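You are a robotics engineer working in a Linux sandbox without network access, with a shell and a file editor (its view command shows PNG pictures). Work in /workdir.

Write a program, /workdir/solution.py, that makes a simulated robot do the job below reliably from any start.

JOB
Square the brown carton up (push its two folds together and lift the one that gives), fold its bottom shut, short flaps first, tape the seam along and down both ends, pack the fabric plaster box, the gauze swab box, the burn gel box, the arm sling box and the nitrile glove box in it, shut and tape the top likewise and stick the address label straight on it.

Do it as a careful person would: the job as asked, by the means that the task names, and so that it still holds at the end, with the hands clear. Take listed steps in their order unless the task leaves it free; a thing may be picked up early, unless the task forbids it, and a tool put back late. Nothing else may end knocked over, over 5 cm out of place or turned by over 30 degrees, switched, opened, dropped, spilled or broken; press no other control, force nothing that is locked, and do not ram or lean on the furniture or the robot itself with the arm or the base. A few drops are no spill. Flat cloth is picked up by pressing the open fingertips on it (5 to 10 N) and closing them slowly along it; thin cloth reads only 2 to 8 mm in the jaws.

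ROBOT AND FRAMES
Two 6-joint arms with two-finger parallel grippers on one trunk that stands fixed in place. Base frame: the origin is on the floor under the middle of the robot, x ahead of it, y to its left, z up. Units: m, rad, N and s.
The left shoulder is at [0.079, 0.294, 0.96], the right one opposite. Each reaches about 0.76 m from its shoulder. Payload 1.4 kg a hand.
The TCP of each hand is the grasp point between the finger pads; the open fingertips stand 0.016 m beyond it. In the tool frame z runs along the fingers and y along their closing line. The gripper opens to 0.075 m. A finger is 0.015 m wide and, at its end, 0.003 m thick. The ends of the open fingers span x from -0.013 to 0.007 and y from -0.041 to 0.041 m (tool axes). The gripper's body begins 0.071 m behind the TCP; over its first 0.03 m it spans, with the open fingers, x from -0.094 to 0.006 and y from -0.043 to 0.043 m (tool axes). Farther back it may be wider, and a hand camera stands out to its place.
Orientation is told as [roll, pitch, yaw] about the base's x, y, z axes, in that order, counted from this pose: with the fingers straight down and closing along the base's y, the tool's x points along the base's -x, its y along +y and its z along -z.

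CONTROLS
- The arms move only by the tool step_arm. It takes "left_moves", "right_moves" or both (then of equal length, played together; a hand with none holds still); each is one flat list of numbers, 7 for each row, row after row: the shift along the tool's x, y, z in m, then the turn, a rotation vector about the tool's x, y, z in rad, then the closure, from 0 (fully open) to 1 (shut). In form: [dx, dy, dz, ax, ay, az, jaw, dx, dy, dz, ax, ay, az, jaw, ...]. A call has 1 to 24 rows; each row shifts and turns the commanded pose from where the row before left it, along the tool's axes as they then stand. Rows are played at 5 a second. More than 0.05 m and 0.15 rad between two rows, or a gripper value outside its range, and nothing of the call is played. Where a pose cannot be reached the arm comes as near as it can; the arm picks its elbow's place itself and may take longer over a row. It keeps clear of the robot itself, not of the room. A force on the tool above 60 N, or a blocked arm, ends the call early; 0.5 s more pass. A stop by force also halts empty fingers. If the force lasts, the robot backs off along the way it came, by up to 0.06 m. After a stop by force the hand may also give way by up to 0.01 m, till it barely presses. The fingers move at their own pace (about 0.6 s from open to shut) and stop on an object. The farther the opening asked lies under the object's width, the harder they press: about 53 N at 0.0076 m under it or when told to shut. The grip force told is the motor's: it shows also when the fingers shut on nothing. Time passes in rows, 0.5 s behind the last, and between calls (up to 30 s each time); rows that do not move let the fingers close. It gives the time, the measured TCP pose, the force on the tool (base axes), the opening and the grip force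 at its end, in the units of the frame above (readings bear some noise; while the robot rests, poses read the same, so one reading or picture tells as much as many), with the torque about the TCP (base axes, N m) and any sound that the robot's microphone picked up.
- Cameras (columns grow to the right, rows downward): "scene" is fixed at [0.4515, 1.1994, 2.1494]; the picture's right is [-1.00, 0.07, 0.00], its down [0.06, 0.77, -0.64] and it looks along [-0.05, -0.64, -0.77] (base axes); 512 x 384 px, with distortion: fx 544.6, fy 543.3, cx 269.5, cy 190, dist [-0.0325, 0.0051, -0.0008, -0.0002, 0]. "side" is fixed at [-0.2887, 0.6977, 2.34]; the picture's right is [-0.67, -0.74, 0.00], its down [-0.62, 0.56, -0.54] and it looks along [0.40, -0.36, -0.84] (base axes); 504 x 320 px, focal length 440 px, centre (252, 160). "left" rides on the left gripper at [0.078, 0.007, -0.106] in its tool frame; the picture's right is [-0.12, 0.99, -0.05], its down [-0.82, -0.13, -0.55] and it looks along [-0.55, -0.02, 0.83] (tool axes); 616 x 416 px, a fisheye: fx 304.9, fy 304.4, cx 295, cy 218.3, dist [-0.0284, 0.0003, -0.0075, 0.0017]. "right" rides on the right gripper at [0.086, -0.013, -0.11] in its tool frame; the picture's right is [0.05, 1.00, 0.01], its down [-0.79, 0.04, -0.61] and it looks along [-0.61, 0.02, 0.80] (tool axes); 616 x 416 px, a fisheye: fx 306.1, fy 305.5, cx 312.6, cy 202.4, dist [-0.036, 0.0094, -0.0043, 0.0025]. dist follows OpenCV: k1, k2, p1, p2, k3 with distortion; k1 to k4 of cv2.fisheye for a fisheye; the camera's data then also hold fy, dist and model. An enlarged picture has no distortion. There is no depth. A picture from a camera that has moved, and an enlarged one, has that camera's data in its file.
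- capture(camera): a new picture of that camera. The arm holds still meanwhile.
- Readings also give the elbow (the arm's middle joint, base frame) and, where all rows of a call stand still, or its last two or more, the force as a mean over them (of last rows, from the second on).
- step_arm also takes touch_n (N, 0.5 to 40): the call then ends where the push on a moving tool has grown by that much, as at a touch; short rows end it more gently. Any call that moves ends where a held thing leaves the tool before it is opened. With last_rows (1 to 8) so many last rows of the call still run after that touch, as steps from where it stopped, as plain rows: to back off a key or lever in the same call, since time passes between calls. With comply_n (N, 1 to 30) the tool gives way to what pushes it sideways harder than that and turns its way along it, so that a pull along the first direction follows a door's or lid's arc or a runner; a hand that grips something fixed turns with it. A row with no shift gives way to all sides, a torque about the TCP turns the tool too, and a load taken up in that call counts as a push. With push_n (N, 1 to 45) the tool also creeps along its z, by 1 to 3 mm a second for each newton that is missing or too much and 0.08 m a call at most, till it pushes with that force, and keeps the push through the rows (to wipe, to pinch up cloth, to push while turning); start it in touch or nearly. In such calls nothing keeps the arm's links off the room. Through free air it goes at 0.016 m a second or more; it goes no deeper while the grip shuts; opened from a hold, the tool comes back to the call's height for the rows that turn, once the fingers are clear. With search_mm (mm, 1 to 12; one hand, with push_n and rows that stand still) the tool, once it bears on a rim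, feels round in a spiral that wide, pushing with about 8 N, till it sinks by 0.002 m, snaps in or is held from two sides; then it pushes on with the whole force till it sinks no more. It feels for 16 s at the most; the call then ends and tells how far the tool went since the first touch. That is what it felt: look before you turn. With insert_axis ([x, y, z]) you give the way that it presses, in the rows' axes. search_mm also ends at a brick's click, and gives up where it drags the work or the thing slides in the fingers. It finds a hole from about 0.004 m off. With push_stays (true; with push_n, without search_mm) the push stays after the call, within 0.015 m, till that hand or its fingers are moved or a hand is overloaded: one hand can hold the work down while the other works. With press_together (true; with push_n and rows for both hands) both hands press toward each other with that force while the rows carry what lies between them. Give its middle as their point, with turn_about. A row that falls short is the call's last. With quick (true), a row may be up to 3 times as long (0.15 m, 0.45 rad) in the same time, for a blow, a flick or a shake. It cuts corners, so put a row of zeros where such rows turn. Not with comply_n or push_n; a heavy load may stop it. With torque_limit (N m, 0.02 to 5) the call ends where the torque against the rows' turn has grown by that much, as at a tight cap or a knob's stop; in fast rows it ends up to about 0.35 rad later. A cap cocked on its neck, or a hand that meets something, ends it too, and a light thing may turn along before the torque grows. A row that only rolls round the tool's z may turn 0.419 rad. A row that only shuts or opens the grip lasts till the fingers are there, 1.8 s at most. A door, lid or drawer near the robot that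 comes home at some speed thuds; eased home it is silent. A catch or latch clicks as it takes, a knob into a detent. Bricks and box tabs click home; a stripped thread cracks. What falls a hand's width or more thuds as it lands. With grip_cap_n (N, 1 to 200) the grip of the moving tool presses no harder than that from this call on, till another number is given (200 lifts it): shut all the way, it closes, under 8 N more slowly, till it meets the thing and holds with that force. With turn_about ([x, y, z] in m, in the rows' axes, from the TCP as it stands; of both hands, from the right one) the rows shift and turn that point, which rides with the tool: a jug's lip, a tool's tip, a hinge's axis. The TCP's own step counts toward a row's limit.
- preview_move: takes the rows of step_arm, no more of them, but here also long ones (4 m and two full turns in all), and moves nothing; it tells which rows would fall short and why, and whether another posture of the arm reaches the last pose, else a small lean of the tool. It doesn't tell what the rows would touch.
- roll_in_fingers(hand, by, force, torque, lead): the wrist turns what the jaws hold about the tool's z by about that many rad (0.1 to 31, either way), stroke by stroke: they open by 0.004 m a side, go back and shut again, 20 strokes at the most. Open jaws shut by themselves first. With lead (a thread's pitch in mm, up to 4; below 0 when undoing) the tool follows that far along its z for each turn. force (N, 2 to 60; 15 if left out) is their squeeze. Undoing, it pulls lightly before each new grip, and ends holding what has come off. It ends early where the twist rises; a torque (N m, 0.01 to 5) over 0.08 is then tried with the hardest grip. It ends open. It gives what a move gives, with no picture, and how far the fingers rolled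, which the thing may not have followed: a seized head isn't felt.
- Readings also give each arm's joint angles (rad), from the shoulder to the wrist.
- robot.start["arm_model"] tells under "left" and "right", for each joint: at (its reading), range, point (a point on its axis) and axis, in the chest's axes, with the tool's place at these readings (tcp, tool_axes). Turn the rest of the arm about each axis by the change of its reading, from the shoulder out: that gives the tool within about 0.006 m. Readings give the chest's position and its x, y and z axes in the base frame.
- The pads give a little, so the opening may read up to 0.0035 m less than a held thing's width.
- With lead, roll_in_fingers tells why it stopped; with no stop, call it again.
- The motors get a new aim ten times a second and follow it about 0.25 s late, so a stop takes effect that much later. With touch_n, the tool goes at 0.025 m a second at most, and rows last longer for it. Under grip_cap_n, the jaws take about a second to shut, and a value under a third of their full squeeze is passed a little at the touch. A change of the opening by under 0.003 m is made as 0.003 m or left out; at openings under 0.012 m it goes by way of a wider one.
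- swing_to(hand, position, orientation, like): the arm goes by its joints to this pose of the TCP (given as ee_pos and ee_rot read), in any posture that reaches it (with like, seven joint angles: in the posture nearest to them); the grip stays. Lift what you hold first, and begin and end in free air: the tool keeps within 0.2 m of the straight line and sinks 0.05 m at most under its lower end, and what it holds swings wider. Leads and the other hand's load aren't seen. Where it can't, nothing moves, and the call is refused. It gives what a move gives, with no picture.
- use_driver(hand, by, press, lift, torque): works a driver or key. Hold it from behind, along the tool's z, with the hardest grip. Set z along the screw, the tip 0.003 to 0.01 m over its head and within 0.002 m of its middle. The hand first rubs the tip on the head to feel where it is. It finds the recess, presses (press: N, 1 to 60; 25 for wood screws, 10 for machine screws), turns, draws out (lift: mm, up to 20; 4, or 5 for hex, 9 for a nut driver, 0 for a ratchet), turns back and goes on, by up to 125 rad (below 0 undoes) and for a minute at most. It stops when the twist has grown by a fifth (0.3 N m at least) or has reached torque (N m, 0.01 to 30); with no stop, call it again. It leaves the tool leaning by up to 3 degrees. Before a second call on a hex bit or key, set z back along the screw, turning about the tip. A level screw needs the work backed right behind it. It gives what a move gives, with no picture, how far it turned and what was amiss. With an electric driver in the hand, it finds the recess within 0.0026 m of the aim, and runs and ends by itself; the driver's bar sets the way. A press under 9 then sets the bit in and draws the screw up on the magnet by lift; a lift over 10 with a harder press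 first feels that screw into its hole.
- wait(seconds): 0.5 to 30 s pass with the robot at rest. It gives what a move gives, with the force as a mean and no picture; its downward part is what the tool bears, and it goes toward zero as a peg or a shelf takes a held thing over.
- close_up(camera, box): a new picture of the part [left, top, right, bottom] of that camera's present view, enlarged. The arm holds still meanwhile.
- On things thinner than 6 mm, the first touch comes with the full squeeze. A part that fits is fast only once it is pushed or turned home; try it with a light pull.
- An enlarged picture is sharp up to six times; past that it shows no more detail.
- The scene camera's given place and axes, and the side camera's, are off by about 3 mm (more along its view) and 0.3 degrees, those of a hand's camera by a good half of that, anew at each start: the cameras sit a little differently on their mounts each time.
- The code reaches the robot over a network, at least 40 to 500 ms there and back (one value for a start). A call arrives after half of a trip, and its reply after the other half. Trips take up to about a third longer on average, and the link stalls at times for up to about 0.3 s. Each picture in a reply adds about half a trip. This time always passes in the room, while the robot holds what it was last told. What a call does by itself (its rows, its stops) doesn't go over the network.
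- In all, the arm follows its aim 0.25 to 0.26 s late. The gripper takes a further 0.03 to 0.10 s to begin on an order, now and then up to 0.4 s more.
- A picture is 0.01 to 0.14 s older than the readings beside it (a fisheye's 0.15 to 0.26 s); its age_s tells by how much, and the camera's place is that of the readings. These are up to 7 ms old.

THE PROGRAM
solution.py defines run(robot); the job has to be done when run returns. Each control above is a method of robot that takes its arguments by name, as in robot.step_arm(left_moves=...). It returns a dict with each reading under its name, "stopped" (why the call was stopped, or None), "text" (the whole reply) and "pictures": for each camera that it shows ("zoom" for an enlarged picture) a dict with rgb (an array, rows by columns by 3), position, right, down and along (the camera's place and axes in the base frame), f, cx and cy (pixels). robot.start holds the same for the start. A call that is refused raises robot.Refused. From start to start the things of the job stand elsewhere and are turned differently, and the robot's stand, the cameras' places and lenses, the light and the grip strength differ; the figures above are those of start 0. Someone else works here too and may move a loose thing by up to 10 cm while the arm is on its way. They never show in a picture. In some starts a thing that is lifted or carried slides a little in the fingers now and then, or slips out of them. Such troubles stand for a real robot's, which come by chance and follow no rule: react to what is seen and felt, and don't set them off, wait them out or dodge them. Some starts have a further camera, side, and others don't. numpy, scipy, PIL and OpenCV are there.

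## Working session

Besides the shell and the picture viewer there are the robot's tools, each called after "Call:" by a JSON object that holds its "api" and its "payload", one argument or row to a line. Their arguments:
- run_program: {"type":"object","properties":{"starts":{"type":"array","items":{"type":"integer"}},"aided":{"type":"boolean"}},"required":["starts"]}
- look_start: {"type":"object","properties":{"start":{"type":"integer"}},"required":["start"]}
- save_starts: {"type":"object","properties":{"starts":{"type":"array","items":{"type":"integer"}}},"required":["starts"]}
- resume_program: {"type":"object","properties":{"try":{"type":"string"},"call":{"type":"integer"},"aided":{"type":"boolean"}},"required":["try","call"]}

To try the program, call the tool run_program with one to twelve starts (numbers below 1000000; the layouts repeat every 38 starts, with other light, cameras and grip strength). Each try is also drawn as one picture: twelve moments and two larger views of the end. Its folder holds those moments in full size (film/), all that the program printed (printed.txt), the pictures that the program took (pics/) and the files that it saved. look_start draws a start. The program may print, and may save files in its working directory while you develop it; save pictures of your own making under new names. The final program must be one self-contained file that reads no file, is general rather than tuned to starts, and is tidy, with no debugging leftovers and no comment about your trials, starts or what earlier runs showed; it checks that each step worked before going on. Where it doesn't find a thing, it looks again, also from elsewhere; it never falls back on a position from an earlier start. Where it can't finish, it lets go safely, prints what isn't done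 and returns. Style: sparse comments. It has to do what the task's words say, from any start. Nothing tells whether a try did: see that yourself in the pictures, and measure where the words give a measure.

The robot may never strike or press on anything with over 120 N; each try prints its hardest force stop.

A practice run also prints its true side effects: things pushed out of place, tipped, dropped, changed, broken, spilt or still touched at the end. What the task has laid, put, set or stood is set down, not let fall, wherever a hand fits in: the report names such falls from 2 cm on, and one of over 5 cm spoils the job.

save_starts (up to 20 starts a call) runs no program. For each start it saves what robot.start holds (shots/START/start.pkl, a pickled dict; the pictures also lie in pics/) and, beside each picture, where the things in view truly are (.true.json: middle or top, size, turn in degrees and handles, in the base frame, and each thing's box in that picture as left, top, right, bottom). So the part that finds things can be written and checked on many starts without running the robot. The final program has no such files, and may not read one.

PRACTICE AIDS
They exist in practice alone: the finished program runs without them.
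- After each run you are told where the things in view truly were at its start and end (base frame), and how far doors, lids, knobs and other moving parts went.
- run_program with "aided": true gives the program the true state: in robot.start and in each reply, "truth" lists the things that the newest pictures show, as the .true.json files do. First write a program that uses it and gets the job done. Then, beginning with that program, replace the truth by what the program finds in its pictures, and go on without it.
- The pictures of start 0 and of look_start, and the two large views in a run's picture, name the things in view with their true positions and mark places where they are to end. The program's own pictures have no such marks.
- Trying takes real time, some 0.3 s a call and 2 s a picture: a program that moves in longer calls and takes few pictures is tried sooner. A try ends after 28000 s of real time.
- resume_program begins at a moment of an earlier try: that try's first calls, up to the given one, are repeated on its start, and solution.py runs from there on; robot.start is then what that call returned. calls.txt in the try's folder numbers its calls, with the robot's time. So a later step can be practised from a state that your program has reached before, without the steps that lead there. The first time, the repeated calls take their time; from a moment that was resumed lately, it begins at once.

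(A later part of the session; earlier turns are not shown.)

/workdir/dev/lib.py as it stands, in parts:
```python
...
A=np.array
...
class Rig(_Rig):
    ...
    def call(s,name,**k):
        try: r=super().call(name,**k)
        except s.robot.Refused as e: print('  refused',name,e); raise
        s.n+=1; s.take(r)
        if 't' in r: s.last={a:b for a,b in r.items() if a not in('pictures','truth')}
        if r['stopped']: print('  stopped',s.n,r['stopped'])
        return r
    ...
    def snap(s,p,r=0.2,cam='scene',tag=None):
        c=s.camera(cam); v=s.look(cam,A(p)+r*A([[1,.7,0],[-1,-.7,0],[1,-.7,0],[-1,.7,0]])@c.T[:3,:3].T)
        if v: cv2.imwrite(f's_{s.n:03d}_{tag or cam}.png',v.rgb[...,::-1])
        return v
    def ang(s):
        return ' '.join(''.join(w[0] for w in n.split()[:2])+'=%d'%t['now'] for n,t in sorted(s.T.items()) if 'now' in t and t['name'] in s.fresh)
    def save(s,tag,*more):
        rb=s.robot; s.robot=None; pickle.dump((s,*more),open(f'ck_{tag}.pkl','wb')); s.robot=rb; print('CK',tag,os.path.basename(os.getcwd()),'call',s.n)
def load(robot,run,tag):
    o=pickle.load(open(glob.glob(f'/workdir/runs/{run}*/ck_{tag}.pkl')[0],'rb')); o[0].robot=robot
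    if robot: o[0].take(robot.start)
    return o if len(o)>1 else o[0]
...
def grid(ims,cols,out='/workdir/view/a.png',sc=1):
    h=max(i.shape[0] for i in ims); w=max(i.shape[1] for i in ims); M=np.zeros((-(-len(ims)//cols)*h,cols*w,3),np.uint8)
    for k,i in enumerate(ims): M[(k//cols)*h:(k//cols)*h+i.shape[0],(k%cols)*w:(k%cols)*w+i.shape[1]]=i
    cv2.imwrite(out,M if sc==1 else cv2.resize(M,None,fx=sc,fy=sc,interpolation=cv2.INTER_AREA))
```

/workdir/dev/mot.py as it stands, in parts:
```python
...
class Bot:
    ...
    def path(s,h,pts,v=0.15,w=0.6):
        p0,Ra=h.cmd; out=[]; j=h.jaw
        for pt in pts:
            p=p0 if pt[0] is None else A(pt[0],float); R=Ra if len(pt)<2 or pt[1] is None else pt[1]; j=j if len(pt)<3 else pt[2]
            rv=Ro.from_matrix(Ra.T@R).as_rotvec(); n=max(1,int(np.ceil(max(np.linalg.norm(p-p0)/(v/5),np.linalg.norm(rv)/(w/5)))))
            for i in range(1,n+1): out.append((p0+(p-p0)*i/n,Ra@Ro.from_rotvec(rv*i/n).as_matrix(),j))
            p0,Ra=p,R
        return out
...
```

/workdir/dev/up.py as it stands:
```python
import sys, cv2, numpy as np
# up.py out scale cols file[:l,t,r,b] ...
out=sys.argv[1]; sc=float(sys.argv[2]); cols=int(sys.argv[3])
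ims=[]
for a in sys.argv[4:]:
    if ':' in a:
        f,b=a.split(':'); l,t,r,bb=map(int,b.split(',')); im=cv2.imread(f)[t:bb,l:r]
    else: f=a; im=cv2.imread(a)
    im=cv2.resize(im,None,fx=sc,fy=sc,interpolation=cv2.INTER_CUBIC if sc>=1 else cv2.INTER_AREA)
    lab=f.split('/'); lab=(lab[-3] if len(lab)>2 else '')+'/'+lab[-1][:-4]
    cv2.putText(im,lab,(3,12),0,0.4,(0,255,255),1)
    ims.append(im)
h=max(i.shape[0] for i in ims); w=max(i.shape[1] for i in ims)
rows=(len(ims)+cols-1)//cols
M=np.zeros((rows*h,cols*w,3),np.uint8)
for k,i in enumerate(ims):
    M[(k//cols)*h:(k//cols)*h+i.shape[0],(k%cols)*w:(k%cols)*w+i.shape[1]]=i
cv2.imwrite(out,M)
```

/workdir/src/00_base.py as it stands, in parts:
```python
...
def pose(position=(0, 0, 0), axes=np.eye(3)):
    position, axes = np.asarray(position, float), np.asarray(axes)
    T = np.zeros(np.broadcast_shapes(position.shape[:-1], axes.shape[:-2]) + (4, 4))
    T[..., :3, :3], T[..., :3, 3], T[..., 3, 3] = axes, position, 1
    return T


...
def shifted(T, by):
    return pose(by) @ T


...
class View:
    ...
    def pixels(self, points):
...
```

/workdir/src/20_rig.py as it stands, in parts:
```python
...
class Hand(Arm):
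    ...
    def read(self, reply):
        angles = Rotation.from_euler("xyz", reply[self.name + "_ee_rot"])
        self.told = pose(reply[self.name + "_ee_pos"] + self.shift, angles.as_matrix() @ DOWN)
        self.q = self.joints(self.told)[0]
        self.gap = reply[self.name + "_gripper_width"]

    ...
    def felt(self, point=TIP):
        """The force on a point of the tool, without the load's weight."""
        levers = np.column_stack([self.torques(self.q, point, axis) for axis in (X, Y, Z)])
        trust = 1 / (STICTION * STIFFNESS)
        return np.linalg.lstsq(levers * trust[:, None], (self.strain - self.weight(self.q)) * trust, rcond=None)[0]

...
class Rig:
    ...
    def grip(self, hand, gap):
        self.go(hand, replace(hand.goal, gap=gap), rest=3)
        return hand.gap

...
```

View /workdir/view/a.png

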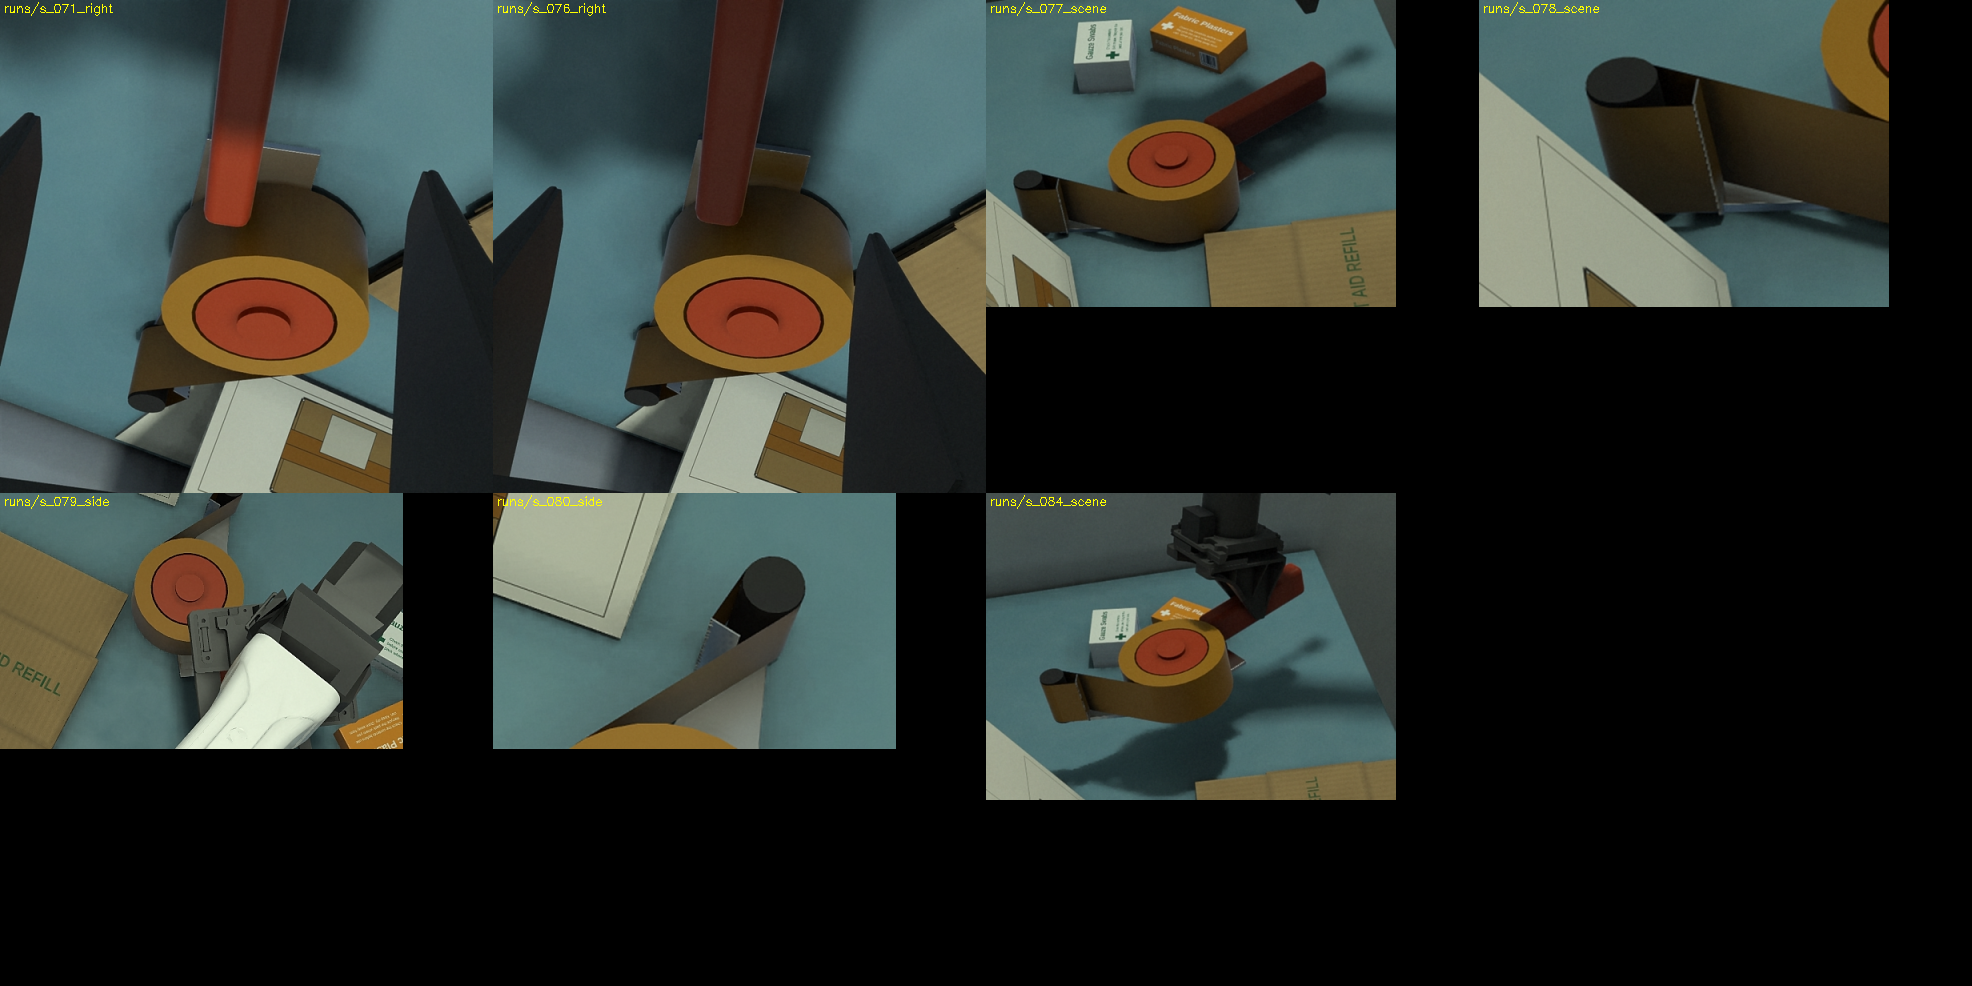

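```bash
cd /workdir && cat >> dev/lib.py <<'EOF'
def ortho(v,T,x0,x1,y0,y1,res=0.0005,step=0.02):
    xs=np.arange(x0,x1,res); ys=np.arange(y1,y0,-res); P=np.stack([*np.meshgrid(xs,ys),np.zeros((len(ys),len(xs)))],-1)
    uv=v.pixels(at(T,P)).astype(np.float32); im=cv2.remap(v.rgb[...,::-1],uv[...,0],uv[...,1],cv2.INTER_LINEAR)
    im=(255*(im/255.)**0.6).astype(np.uint8)
    if step:
        for x in np.arange(np.ceil(x0/step),x1/step)*step:
            cv2.putText(im,'%d'%round(x*1000),(int((x-x0)/res)-10,10),0,0.35,(0,255,255),1)
            for y in np.arange(np.ceil(y0/step),y1/step)*step: cv2.circle(im,(round((x-x0)/res),round((y1-y)/res)),1,(0,255,255),-1)
        for y in np.arange(np.ceil(y0/step),y1/step)*step: cv2.putText(im,'%d'%round(y*1000),(0,int((y1-y)/res)+4),0,0.35,(0,255,255),1)
    return im
EOF
cat > dev/t.py <<'EOF'
import sys; sys.path.insert(0,'/workdir/dev')
from lib import *
b,vs,G=load(None,'018','grip')
a=[ortho(vs[2],G@pose((0,0,z)),-.17,.17,-.08,.08) for z in(0.026,0.014,-0.027)]+[ortho(vs[0],G@pose((0,0,0.014)),-.17,.17,-.08,.08)]
a+=[np.hstack([ortho(vs[k],G@pose((0,0,0.026)),.09,.175,-.07,.01,0.00025,0.01) for k in(3,5)]),ortho(vs[4],G@pose((0,0,0.026)),-.17,.17,-.08,.08)]
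grid(a,2)
EOF
python3 dev/t.py
```

```text
(no output)
```

View /workdir/view/a.png

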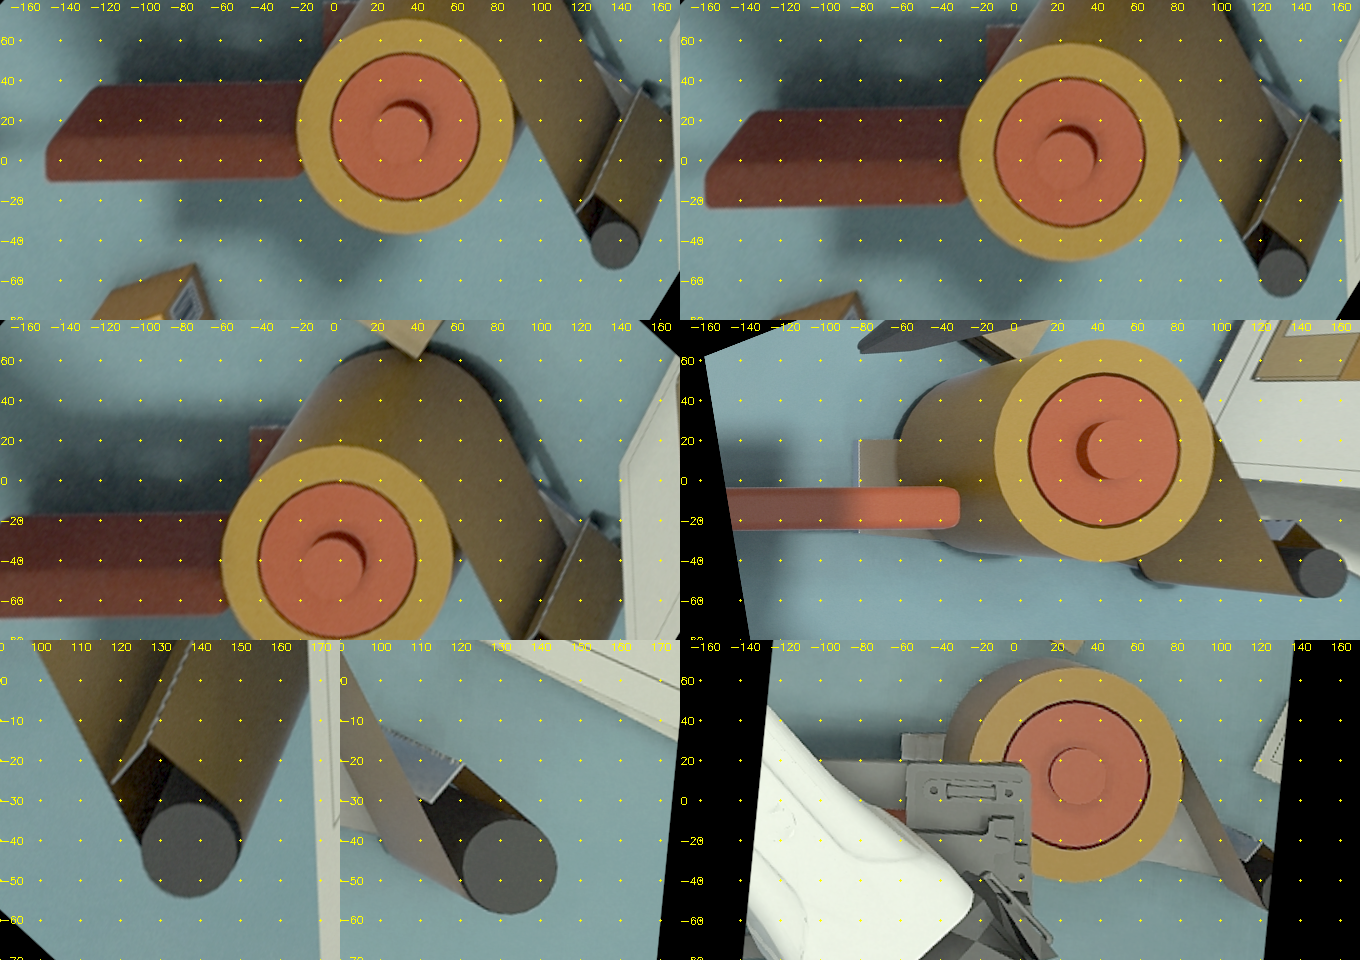

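```bash
cd /workdir
cat > solution.py <<'EOF'
import sys; sys.path.insert(0,'/workdir/dev')
from lib import *
def run(robot):
    b=rig=load(robot,'017','rel'); np.set_printoptions(precision=1)
    c=b.T['brown carton']; L,R=rig.hands
    y=np.radians(c['yaw']); u=A([np.cos(y),np.sin(y),0]); v=np.cross(Z,u); zt=0.747
    C=A(c['centre']); C[2]=zt; f1=C-0.11*u; hinge=C+0.11*u
    tip=lambda p,R,F=np.zeros(3):Aim(pose(p,R)@pose(-TIP),0,F)
    RL=aim(-Z*np.cos(1)+u*np.sin(1)+0.4*v,-v); RR=aim(-Z-0.8*u+0.5*v,-v)
    b.go(L,tip(f1+0.002*Z-0.003*u,RL))
    def on(th,out=0,r=0.13): t=rad(th); return hinge+0.004*Z+r*(u*np.cos(t)+Z*np.sin(t))+(0.004+out)*(u*np.sin(t)-Z*np.cos(t))
    b.go(R,tip(on(55,0.03,.14),aim(-Z+0.4*v,-v)),tip(on(55,0.03,.14),RR))
    for th in(65,80,95,110,120): b.go(R,tip(on(th),RR,-2.5*u),speed=0.05); print(th,b.ang(),R.felt())
    b.go(R,tip(on(120),RR,-2*u-4*Z)); b.go(L,shifted(L.goal.T,-0.05*u+0.02*Z),shifted(L.goal.T,-0.18*u+0.12*Z))
    for th in(130,140,150): b.go(R,tip(on(th),RR,-1*u-3*Z),speed=0.05); print(th,b.ang(),R.felt())
    b.snap(C+.07*Z,0.25)
    for th in(135,120,105,90,75,60): b.go(R,tip(on(th),RR),speed=0.05); print(th,b.ang(),R.felt())
    b.snap(C+.07*Z,0.25); b.save('rel')
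EOF
```

```text
(no output)
```

Call:
{"api": "resume_program", "payload": {
  "try": "017_start8",
  "call": 93,
  "aided": true
}}

```text
start 8: the program ran to its end; ended at 181 s after 20 calls; force stops 0; side effects: none; picture: runs/019_start8/film.png
truly, at the start (base frame, m): brown carton middle [0.467, 0.027, 0.748], turned -87.0 degrees; fabric plaster box middle [0.605, -0.509, 0.759], turned 144.0 degrees; brown carton inside top [0.423, 0.025, 0.825], turned -87.0 degrees; gauze swab box middle [0.694, -0.484, 0.765], turned -92.0 degrees; burn gel box middle [0.388, 0.255, 0.761], turned 44.0 degrees; arm sling box middle [0.472, 0.371, 0.761], turned 14.0 degrees; nitrile glove box middle [0.511, 0.288, 0.762], turned -165.0 degrees; address label middle [0.616, 0.325, 0.822], turned -79.0 degrees; brown carton right bottom flap middle [0.391, -0.162, 0.751], turned to -0.0 degrees (shut 90.0, open 0.0); brown carton back bottom flap middle [0.385, -0.127, 0.758], turned to 0.0 degrees (shut 90.0, open 0.0); red tape gun middle [0.604, -0.306, 0.776], turned 36.0 degrees; brown carton back wall middle [0.474, -0.123, 0.758], turned to 178.0 degrees (shut 90.0, open 0.0)
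truly, at the end (base frame, m): brown carton middle [0.476, 0.064, 0.748], turned -82.0 degrees; fabric plaster box middle [0.605, -0.509, 0.759], turned 144.0 degrees; gauze swab box middle [0.694, -0.484, 0.765], turned -92.0 degrees; burn gel box middle [0.386, 0.258, 0.761], turned 48.0 degrees; arm sling box middle [0.472, 0.371, 0.761], turned 14.0 degrees; nitrile glove box middle [0.511, 0.29, 0.762], turned -166.0 degrees; address label middle [0.616, 0.325, 0.822], turned -79.0 degrees; brown carton right wall middle [0.492, -0.049, 0.825], turned to 88.6 degrees (shut 90.0, open 0.0); brown carton right bottom flap middle [0.407, -0.061, 0.825], turned to -0.0 degrees (shut 90.0, open 0.0); brown carton right top flap middle [0.576, -0.037, 0.825], turned to -0.0 degrees (shut 90.0, open 0.0); brown carton left wall middle [0.46, 0.173, 0.825], turned to 88.6 degrees (shut 90.0, open 0.0); brown carton left top flap middle [0.544, 0.185, 0.825], turned to -0.0 degrees (shut 90.0, open 0.0); brown carton left bottom flap middle [0.376, 0.161, 0.825], turned to -0.0 degrees (shut 90.0, open 0.0); red tape gun middle [0.604, -0.306, 0.776], turned 36.0 degrees; brown carton back wall middle [0.476, 0.06, 0.902], turned to 91.4 degrees (shut 90.0, open 0.0); brown carton back bottom flap middle [0.388, 0.048, 0.902], turned to -0.0 degrees (shut 90.0, open 0.0)
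truly, parts that move: brown carton right bottom flap turns from 90 (shut) to 0 (open) degrees: -0 at the start, -0 to -0 on the way, -0 at the end; brown carton back bottom flap turns from 90 (shut) to 0 (open) degrees: 0 at the start, 0 to 0 on the way, -0 at the end; brown carton back wall turns from 90 (shut) to 0 (open) degrees: 178 at the start, 45 to 178 on the way, 91.4 at the end; brown carton left wall turns from 90 (shut) to 0 (open) degrees: 118.4 at the start, 55.5 to 135 on the way, 88.6 at the end; brown carton right wall turns from 90 (shut) to 0 (open) degrees: 118.4 at the start, 55.5 to 135 on the way, 88.6 at the end; brown carton left top flap turns from 90 (shut) to 0 (open) degrees: -0 at the start, -0 to -0 on the way, -0 at the end; brown carton left bottom flap turns from 90 (shut) to 0 (open) degrees: -0 at the start, -0 to -0 on the way, -0 at the end; brown carton right top flap turns from 90 (shut) to 0 (open) degrees: -0 at the start, -0 to -0 on the way, -0 at the end
65 bb=0 bt=0 bw=111 lb=0 lt=0 lw=68 rb=0 rt=0 rw=68 [ 0.4 -0.2 -0.7]
80 bb=0 bt=0 bw=97 lb=0 lt=0 lw=82 rb=0 rt=0 rw=82 [ 0.2 -0.4 -0.6]
95 bw=83 ft=0 lb=0 lt=0 lw=96 rb=0 rt=0 rw=96 [ 0.2 -0.8  0.4]
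110 bt=0 bw=67 ft=0 lb=0 lt=0 lw=112 rb=0 rt=0 rw=112 [ 0.2 -0.9  0.2]
120 bt=0 bw=58 ft=0 lb=0 lt=0 lw=121 rb=0 rt=0 rw=121 [ 0.1 -0.9 -0.1]
130 bb=0 bt=0 bw=49 fb=0 ft=0 lw=130 rb=0 rt=0 rw=130 [ 0.  -0.4  1.3]
140 bb=0 bw=45 fb=0 ft=0 lw=135 rb=0 rt=0 rw=135 [-0.4 -1.3  2.8]
150 bw=45 fb=0 ft=0 lt=0 lw=135 rb=0 rt=0 rw=135 [-0.7 -2.1  5.4]
135 bw=56 fb=0 ft=0 lt=0 lw=123 rb=0 rt=0 rw=123 [ 0.3  0.5 -0.8]
120 bb=0 bt=0 bw=74 lt=0 lw=105 rb=0 rt=0 rw=105 [ 0.2  0.1 -0.5]
105 bb=0 bt=0 bw=89 lt=0 lw=90 rb=0 rt=0 rw=90 [ 0.3  0.5 -0.4]
90 bb=0 bt=0 bw=91 lt=0 lw=88 rb=0 rt=0 rw=88 [0.4 0.2 0.1]
75 bb=0 bw=91 lb=0 lt=0 lw=88 rb=0 rt=0 rw=88 [0.  0.1 0.1]
60 bw=91 lb=0 lt=0 lw=88 rb=0 rt=0 rw=88 [-0.2 -0.2  0.2]
CK rel 019_start8 call 113
```

```bash
cd /workdir
cat > solution.py <<'EOF'
import sys; sys.path.insert(0,'/workdir/dev')
from lib import *
def run(robot):
    b=rig=load(robot,'019','rel'); np.set_printoptions(precision=1)
    c=b.T['brown carton']; L,R=rig.hands
    y=np.radians(c['yaw']); u=A([np.cos(y),np.sin(y),0]); v=np.cross(Z,u); zt=0.747
    C=A(c['centre']); C[2]=zt; f1=C-0.11*u; hinge=C+0.11*u
    tip=lambda p,R,F=np.zeros(3):Aim(pose(p,R)@pose(-TIP),0,F)
    RL=aim(-Z+0.2*u+0.4*v,-v); RR=aim(-Z-0.7*u+1.3*v,-v-Z)
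    p=f1+0.02*u+0.157*Z
    b.go(L,shifted(L.goal.T,0.08*Z),tip(p+0.03*Z,RL)); b.go(L,tip(p,RL),tip(p,RL,-6*Z),speed=0.05)
    P=C+0.155*Z-0.0505*v+0.03*u
    def on(th,out=0,r=0.055): t=rad(th); return P+r*(-v*np.cos(t)-Z*np.sin(t))+(0.004+out)*(-v*np.sin(t)+Z*np.cos(t))
    b.go(R,shifted(R.goal.T,0.08*Z),tip(on(0,0.04),RR))
    now=lambda:(round(b.t),b.T['back bottom flap']['now'],'brown carton back bottom flap' in b.fresh)
    for th,w in((45,0),(90,0),(90,0),(90,10),(90,30),(120,0),(120,10),(145,0),(145,10)):
        b.go(R,*[tip(on(a),RR) for a in np.linspace(0,th,8)],speed=0.1); a=now()
        if w: b.call('wait',seconds=w)
        a2=now()
        if th==145: b.snap(P,0.15)
        b.go(R,*[tip(on(a),RR) for a in np.linspace(th,-10,8)],speed=0.1); print(th,w,a,a2,now(),b.T['left wall']['now'])
    for k in range(3): b.call('wait',seconds=30); print(now())
    b.snap(C+.07*Z,0.25)
EOF
```

```text
(no output)
```

Call:
{"api": "resume_program", "payload": {
  "try": "019_start8",
  "call": 113,
  "aided": true
}}

```text
start 8: the program ran to its end; ended at 394 s after 31 calls; force stops 0; side effects: none; picture: runs/020_start8/film.png
truly, at the start (base frame, m): brown carton middle [0.467, 0.027, 0.748], turned -87.0 degrees; fabric plaster box middle [0.605, -0.509, 0.759], turned 144.0 degrees; brown carton inside top [0.423, 0.025, 0.825], turned -87.0 degrees; gauze swab box middle [0.694, -0.484, 0.765], turned -92.0 degrees; burn gel box middle [0.388, 0.255, 0.761], turned 44.0 degrees; arm sling box middle [0.472, 0.371, 0.761], turned 14.0 degrees; nitrile glove box middle [0.511, 0.288, 0.762], turned -165.0 degrees; address label middle [0.616, 0.325, 0.822], turned -79.0 degrees; brown carton right bottom flap middle [0.391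, -0.162, 0.751], turned to -0.0 degrees (shut 90.0, open 0.0); brown carton back bottom flap middle [0.385, -0.127, 0.758], turned to 0.0 degrees (shut 90.0, open 0.0); red tape gun middle [0.604, -0.306, 0.776], turned 36.0 degrees; brown carton back wall middle [0.474, -0.123, 0.758], turned to 178.0 degrees (shut 90.0, open 0.0)
truly, at the end (base frame, m): brown carton middle [0.545, 0.004, 0.748], turned -66.0 degrees; fabric plaster box middle [0.605, -0.509, 0.759], turned 144.0 degrees; brown carton inside top [0.504, -0.015, 0.825], turned -66.0 degrees; gauze swab box middle [0.694, -0.484, 0.765], turned -92.0 degrees; burn gel box middle [0.386, 0.258, 0.761], turned 48.0 degrees; arm sling box middle [0.472, 0.371, 0.761], turned 14.0 degrees; nitrile glove box middle [0.511, 0.29, 0.762], turned -166.0 degrees; address label middle [0.616, 0.325, 0.822], turned -79.0 degrees; brown carton left bottom flap middle [0.437, 0.037, 0.817], turned to 1.6 degrees (shut 90.0, open 0.0); brown carton left wall middle [0.514, 0.073, 0.817], turned to 61.4 degrees (shut 90.0, open 0.0); brown carton back bottom flap middle [0.493, -0.098, 0.883], turned to 1.5 degrees (shut 90.0, open 0.0); brown carton left top flap middle [0.591, 0.108, 0.817], turned to -0.0 degrees (shut 90.0, open 0.0); brown carton front bottom flap middle [0.464, -0.033, 0.749], turned to 1.3 degrees (shut 90.0, open 0.0); brown carton back wall middle [0.574, -0.062, 0.884], turned to 118.6 degrees (shut 90.0, open 0.0); brown carton right bottom flap middle [0.528, -0.166, 0.815], turned to -0.0 degrees (shut 90.0, open 0.0); brown carton front top flap middle [0.626, 0.04, 0.749], turned to 0.1 degrees (shut 90.0, open 0.0)
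truly, parts that move: brown carton right bottom flap turns from 90 (shut) to 0 (open) degrees: -0 at the start, -0 to -0 on the way, -0 at the end; brown carton back bottom flap turns from 90 (shut) to 0 (open) degrees: 0 at the start, 0 to 5.3 on the way, 1.5 at the end; brown carton back wall turns from 90 (shut) to 0 (open) degrees: 178 at the start, 45 to 178 on the way, 118.6 at the end; brown carton left wall turns from 90 (shut) to 0 (open) degrees: 55.5 at the start, 55.5 to 135 on the way, 61.4 at the end; brown carton left top flap turns from 90 (shut) to 0 (open) degrees: -0 at the start, -0 to -0 on the way, -0 at the end; brown carton left bottom flap turns from 90 (shut) to 0 (open) degrees: -0 at the start, -0 to 1.6 on the way, 1.6 at the end; brown carton right wall turns from 90 (shut) to 0 (open) degrees: 55.5 at the start, 55.5 to 135 on the way, 133.3 at the end; brown carton right top flap turns from 90 (shut) to 0 (open) degrees: -0 at the start, -0 to -0 on the way, -0 at the end
45 0 (192, 5.3, True) (192, 5.3, True) (194, 1.6, True) 88.1
90 0 (197, 1.6, True) (197, 1.6, True) (199, 1.6, True) 96.2
90 0 (202, 1.6, True) (202, 1.6, True) (204, 1.6, True) 118.3
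90 10 (207, 1.7, True) (218, 1.7, True) (220, 1.6, True) 118.4
90 30 (222, 1.6, True) (253, 1.6, True) (256, 1.6, True) 118.4
120 0 (258, 1.6, True) (258, 1.6, True) (261, 1.6, True) 118.1
120 10 (263, 1.6, True) (274, 1.6, True) (276, 1.6, True) 95.0
145 0 (279, 1.5, True) (279, 1.5, True) (283, 1.5, True) 61.4
145 10 (286, 1.5, True) (297, 1.5, True) (301, 1.5, True) 61.4
(332, 1.5, True)
(363, 1.5, True)
(394, 1.5, True)
```

```bash
cd /workdir && ls runs/020_start8/film && python3 dev/up.py view/a.png 0.55 4 $(ls runs/020_start8/film/*.png | head -4)
```

```text
00_148s.png
01_157s.png
02_165s.png
03_186s.png
04_197s.png
05_217s.png
06_253s.png
07_274s.png
08_297s.png
09_363s.png
10_394s.png
11_394s.png
```

View /workdir/view/a.png

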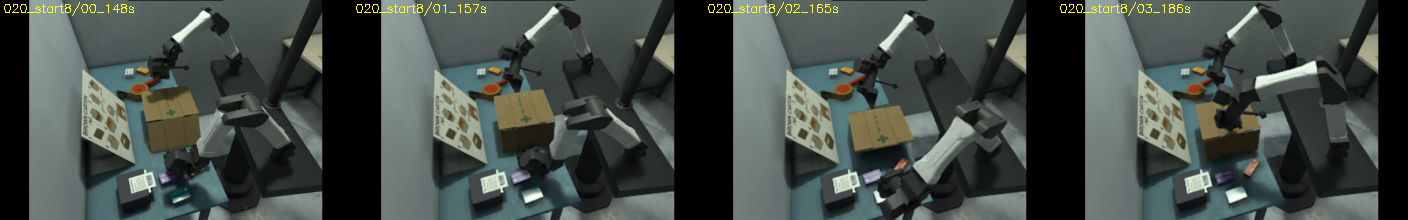

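```bash
cd /workdir && python3 - <<'EOF'
s=open('solution.py').read()
s=s.replace("RL=aim(-Z+0.2*u+0.4*v,-v)","RL=aim(-Z+0.2*u+1.3*v,-v-Z)").replace("p=f1+0.02*u+0.157*Z","p=f1+0.035*u+0.003*Z-0.095*v")
s=s.replace("b.go(L,shifted(L.goal.T,0.08*Z),tip(p+0.03*Z,RL));","b.go(L,tip(p+0.07*Z-0.06*v-0.15*u,RL),tip(p+0.04*Z-0.06*v,RL),tip(p+0.02*Z,RL));")
s=s.replace("RR=aim(-Z-0.7*u+1.3*v,-v-Z)","RR=aim(-Z-0.3*u+1.7*v,-v-Z)")
s=s.replace("-v-Z)","-v)")
open('solution.py','w').write(s)
EOF
python3 - <<'EOF'
import sys; sys.path.insert(0,'/workdir/dev')
from lib import *
print(aim(-Z+1.3*X,-X), DOWN)
EOF
```

```text
[[-0.61   0.     0.793]
 [ 0.     1.     0.   ]
 [-0.793  0.    -0.61 ]] [[-1.  0.  0.]
 [ 0.  1.  0.]
 [ 0.  0. -1.]]
```

Call:
{"api": "resume_program", "payload": {
  "try": "019_start8",
  "call": 113,
  "aided": true
}}

```text
start 8: the program ran to its end; ended at 392 s after 31 calls; force stops 0; side effects: none; picture: runs/021_start8/film.png
truly, at the start (base frame, m): brown carton middle [0.467, 0.027, 0.748], turned -87.0 degrees; fabric plaster box middle [0.605, -0.509, 0.759], turned 144.0 degrees; brown carton inside top [0.423, 0.025, 0.825], turned -87.0 degrees; gauze swab box middle [0.694, -0.484, 0.765], turned -92.0 degrees; burn gel box middle [0.388, 0.255, 0.761], turned 44.0 degrees; arm sling box middle [0.472, 0.371, 0.761], turned 14.0 degrees; nitrile glove box middle [0.511, 0.288, 0.762], turned -165.0 degrees; address label middle [0.616, 0.325, 0.822], turned -79.0 degrees; brown carton right bottom flap middle [0.391, -0.162, 0.751], turned to -0.0 degrees (shut 90.0, open 0.0); brown carton back bottom flap middle [0.385, -0.127, 0.758], turned to 0.0 degrees (shut 90.0, open 0.0); red tape gun middle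 [0.604, -0.306, 0.776], turned 36.0 degrees; brown carton back wall middle [0.474, -0.123, 0.758], turned to 178.0 degrees (shut 90.0, open 0.0)
truly, at the end (base frame, m): brown carton middle [0.475, 0.082, 0.748], turned -54.0 degrees; fabric plaster box middle [0.605, -0.509, 0.759], turned 144.0 degrees; brown carton inside top [0.439, 0.056, 0.825], turned -54.0 degrees; gauze swab box middle [0.694, -0.484, 0.765], turned -92.0 degrees; burn gel box middle [0.386, 0.258, 0.761], turned 48.0 degrees; arm sling box middle [0.472, 0.371, 0.761], turned 14.0 degrees; nitrile glove box middle [0.511, 0.29, 0.762], turned -166.0 degrees; address label middle [0.616, 0.325, 0.822], turned -79.0 degrees; brown carton back bottom flap middle [0.454, -0.041, 0.873], turned to 1.6 degrees (shut 90.0, open 0.0); brown carton left bottom flap middle [0.367, 0.088, 0.812], turned to -0.0 degrees (shut 90.0, open 0.0); brown carton back wall middle [0.526, 0.011, 0.874], turned to 125.8 degrees (shut 90.0, open 0.0); brown carton left wall middle [0.436, 0.137, 0.812], turned to 54.2 degrees (shut 90.0, open 0.0); brown carton front bottom flap middle [0.403, 0.031, 0.749], turned to 0.2 degrees (shut 90.0, open 0.0); brown carton right bottom flap middle [0.496, -0.093, 0.81], turned to -0.0 degrees (shut 90.0, open 0.0); brown carton left top flap middle [0.505, 0.187, 0.812], turned to -0.0 degrees (shut 90.0, open 0.0); brown carton right wall middle [0.565, -0.044, 0.81], turned to 54.2 degrees (shut 90.0, open 0.0)
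truly, parts that move: brown carton right bottom flap turns from 90 (shut) to 0 (open) degrees: -0 at the start, -0 to -0 on the way, -0 at the end; brown carton back bottom flap turns from 90 (shut) to 0 (open) degrees: 0 at the start, 0 to 3.4 on the way, 1.6 at the end; brown carton back wall turns from 90 (shut) to 0 (open) degrees: 178 at the start, 91.4 to 178 on the way, 125.8 at the end; brown carton right wall turns from 90 (shut) to 0 (open) degrees: 88.6 at the start, 38.8 to 88.6 on the way, 54.2 at the end; brown carton right top flap turns from 90 (shut) to 0 (open) degrees: -0 at the start, -0 to -0 on the way, -0 at the end; brown carton left wall turns from 90 (shut) to 0 (open) degrees: 88.6 at the start, 38.8 to 88.6 on the way, 54.2 at the end; brown carton left top flap turns from 90 (shut) to 0 (open) degrees: -0 at the start, -0 to -0 on the way, -0 at the end; brown carton left bottom flap turns from 90 (shut) to 0 (open) degrees: -0 at the start, -0 to -0 on the way, -0 at the end
  ! limit left 0 3 [-0.1 -0.3  3.1 -0.5 -0.1 -0.3] -0.01
45 0 (190, 3.4, True) (190, 3.4, True) (192, 1.5, True) 57.8
90 0 (195, 1.6, True) (195, 1.6, True) (197, 1.6, True) 56.6
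90 0 (200, 1.6, True) (200, 1.6, True) (202, 1.6, True) 55.6
90 10 (205, 1.6, True) (216, 1.6, True) (218, 1.6, True) 54.6
90 30 (220, 1.6, True) (251, 1.6, True) (254, 1.6, True) 54.3
120 0 (256, 1.6, True) (256, 1.6, True) (259, 1.6, True) 54.2
120 10 (261, 1.6, True) (272, 1.6, True) (274, 1.6, True) 54.2
145 0 (277, 1.6, True) (277, 1.6, True) (281, 1.6, True) 54.2
145 10 (284, 1.6, True) (294, 1.6, True) (299, 1.6, True) 54.2
(330, 1.6, True)
(361, 1.6, True)
(391, 1.6, True)
```

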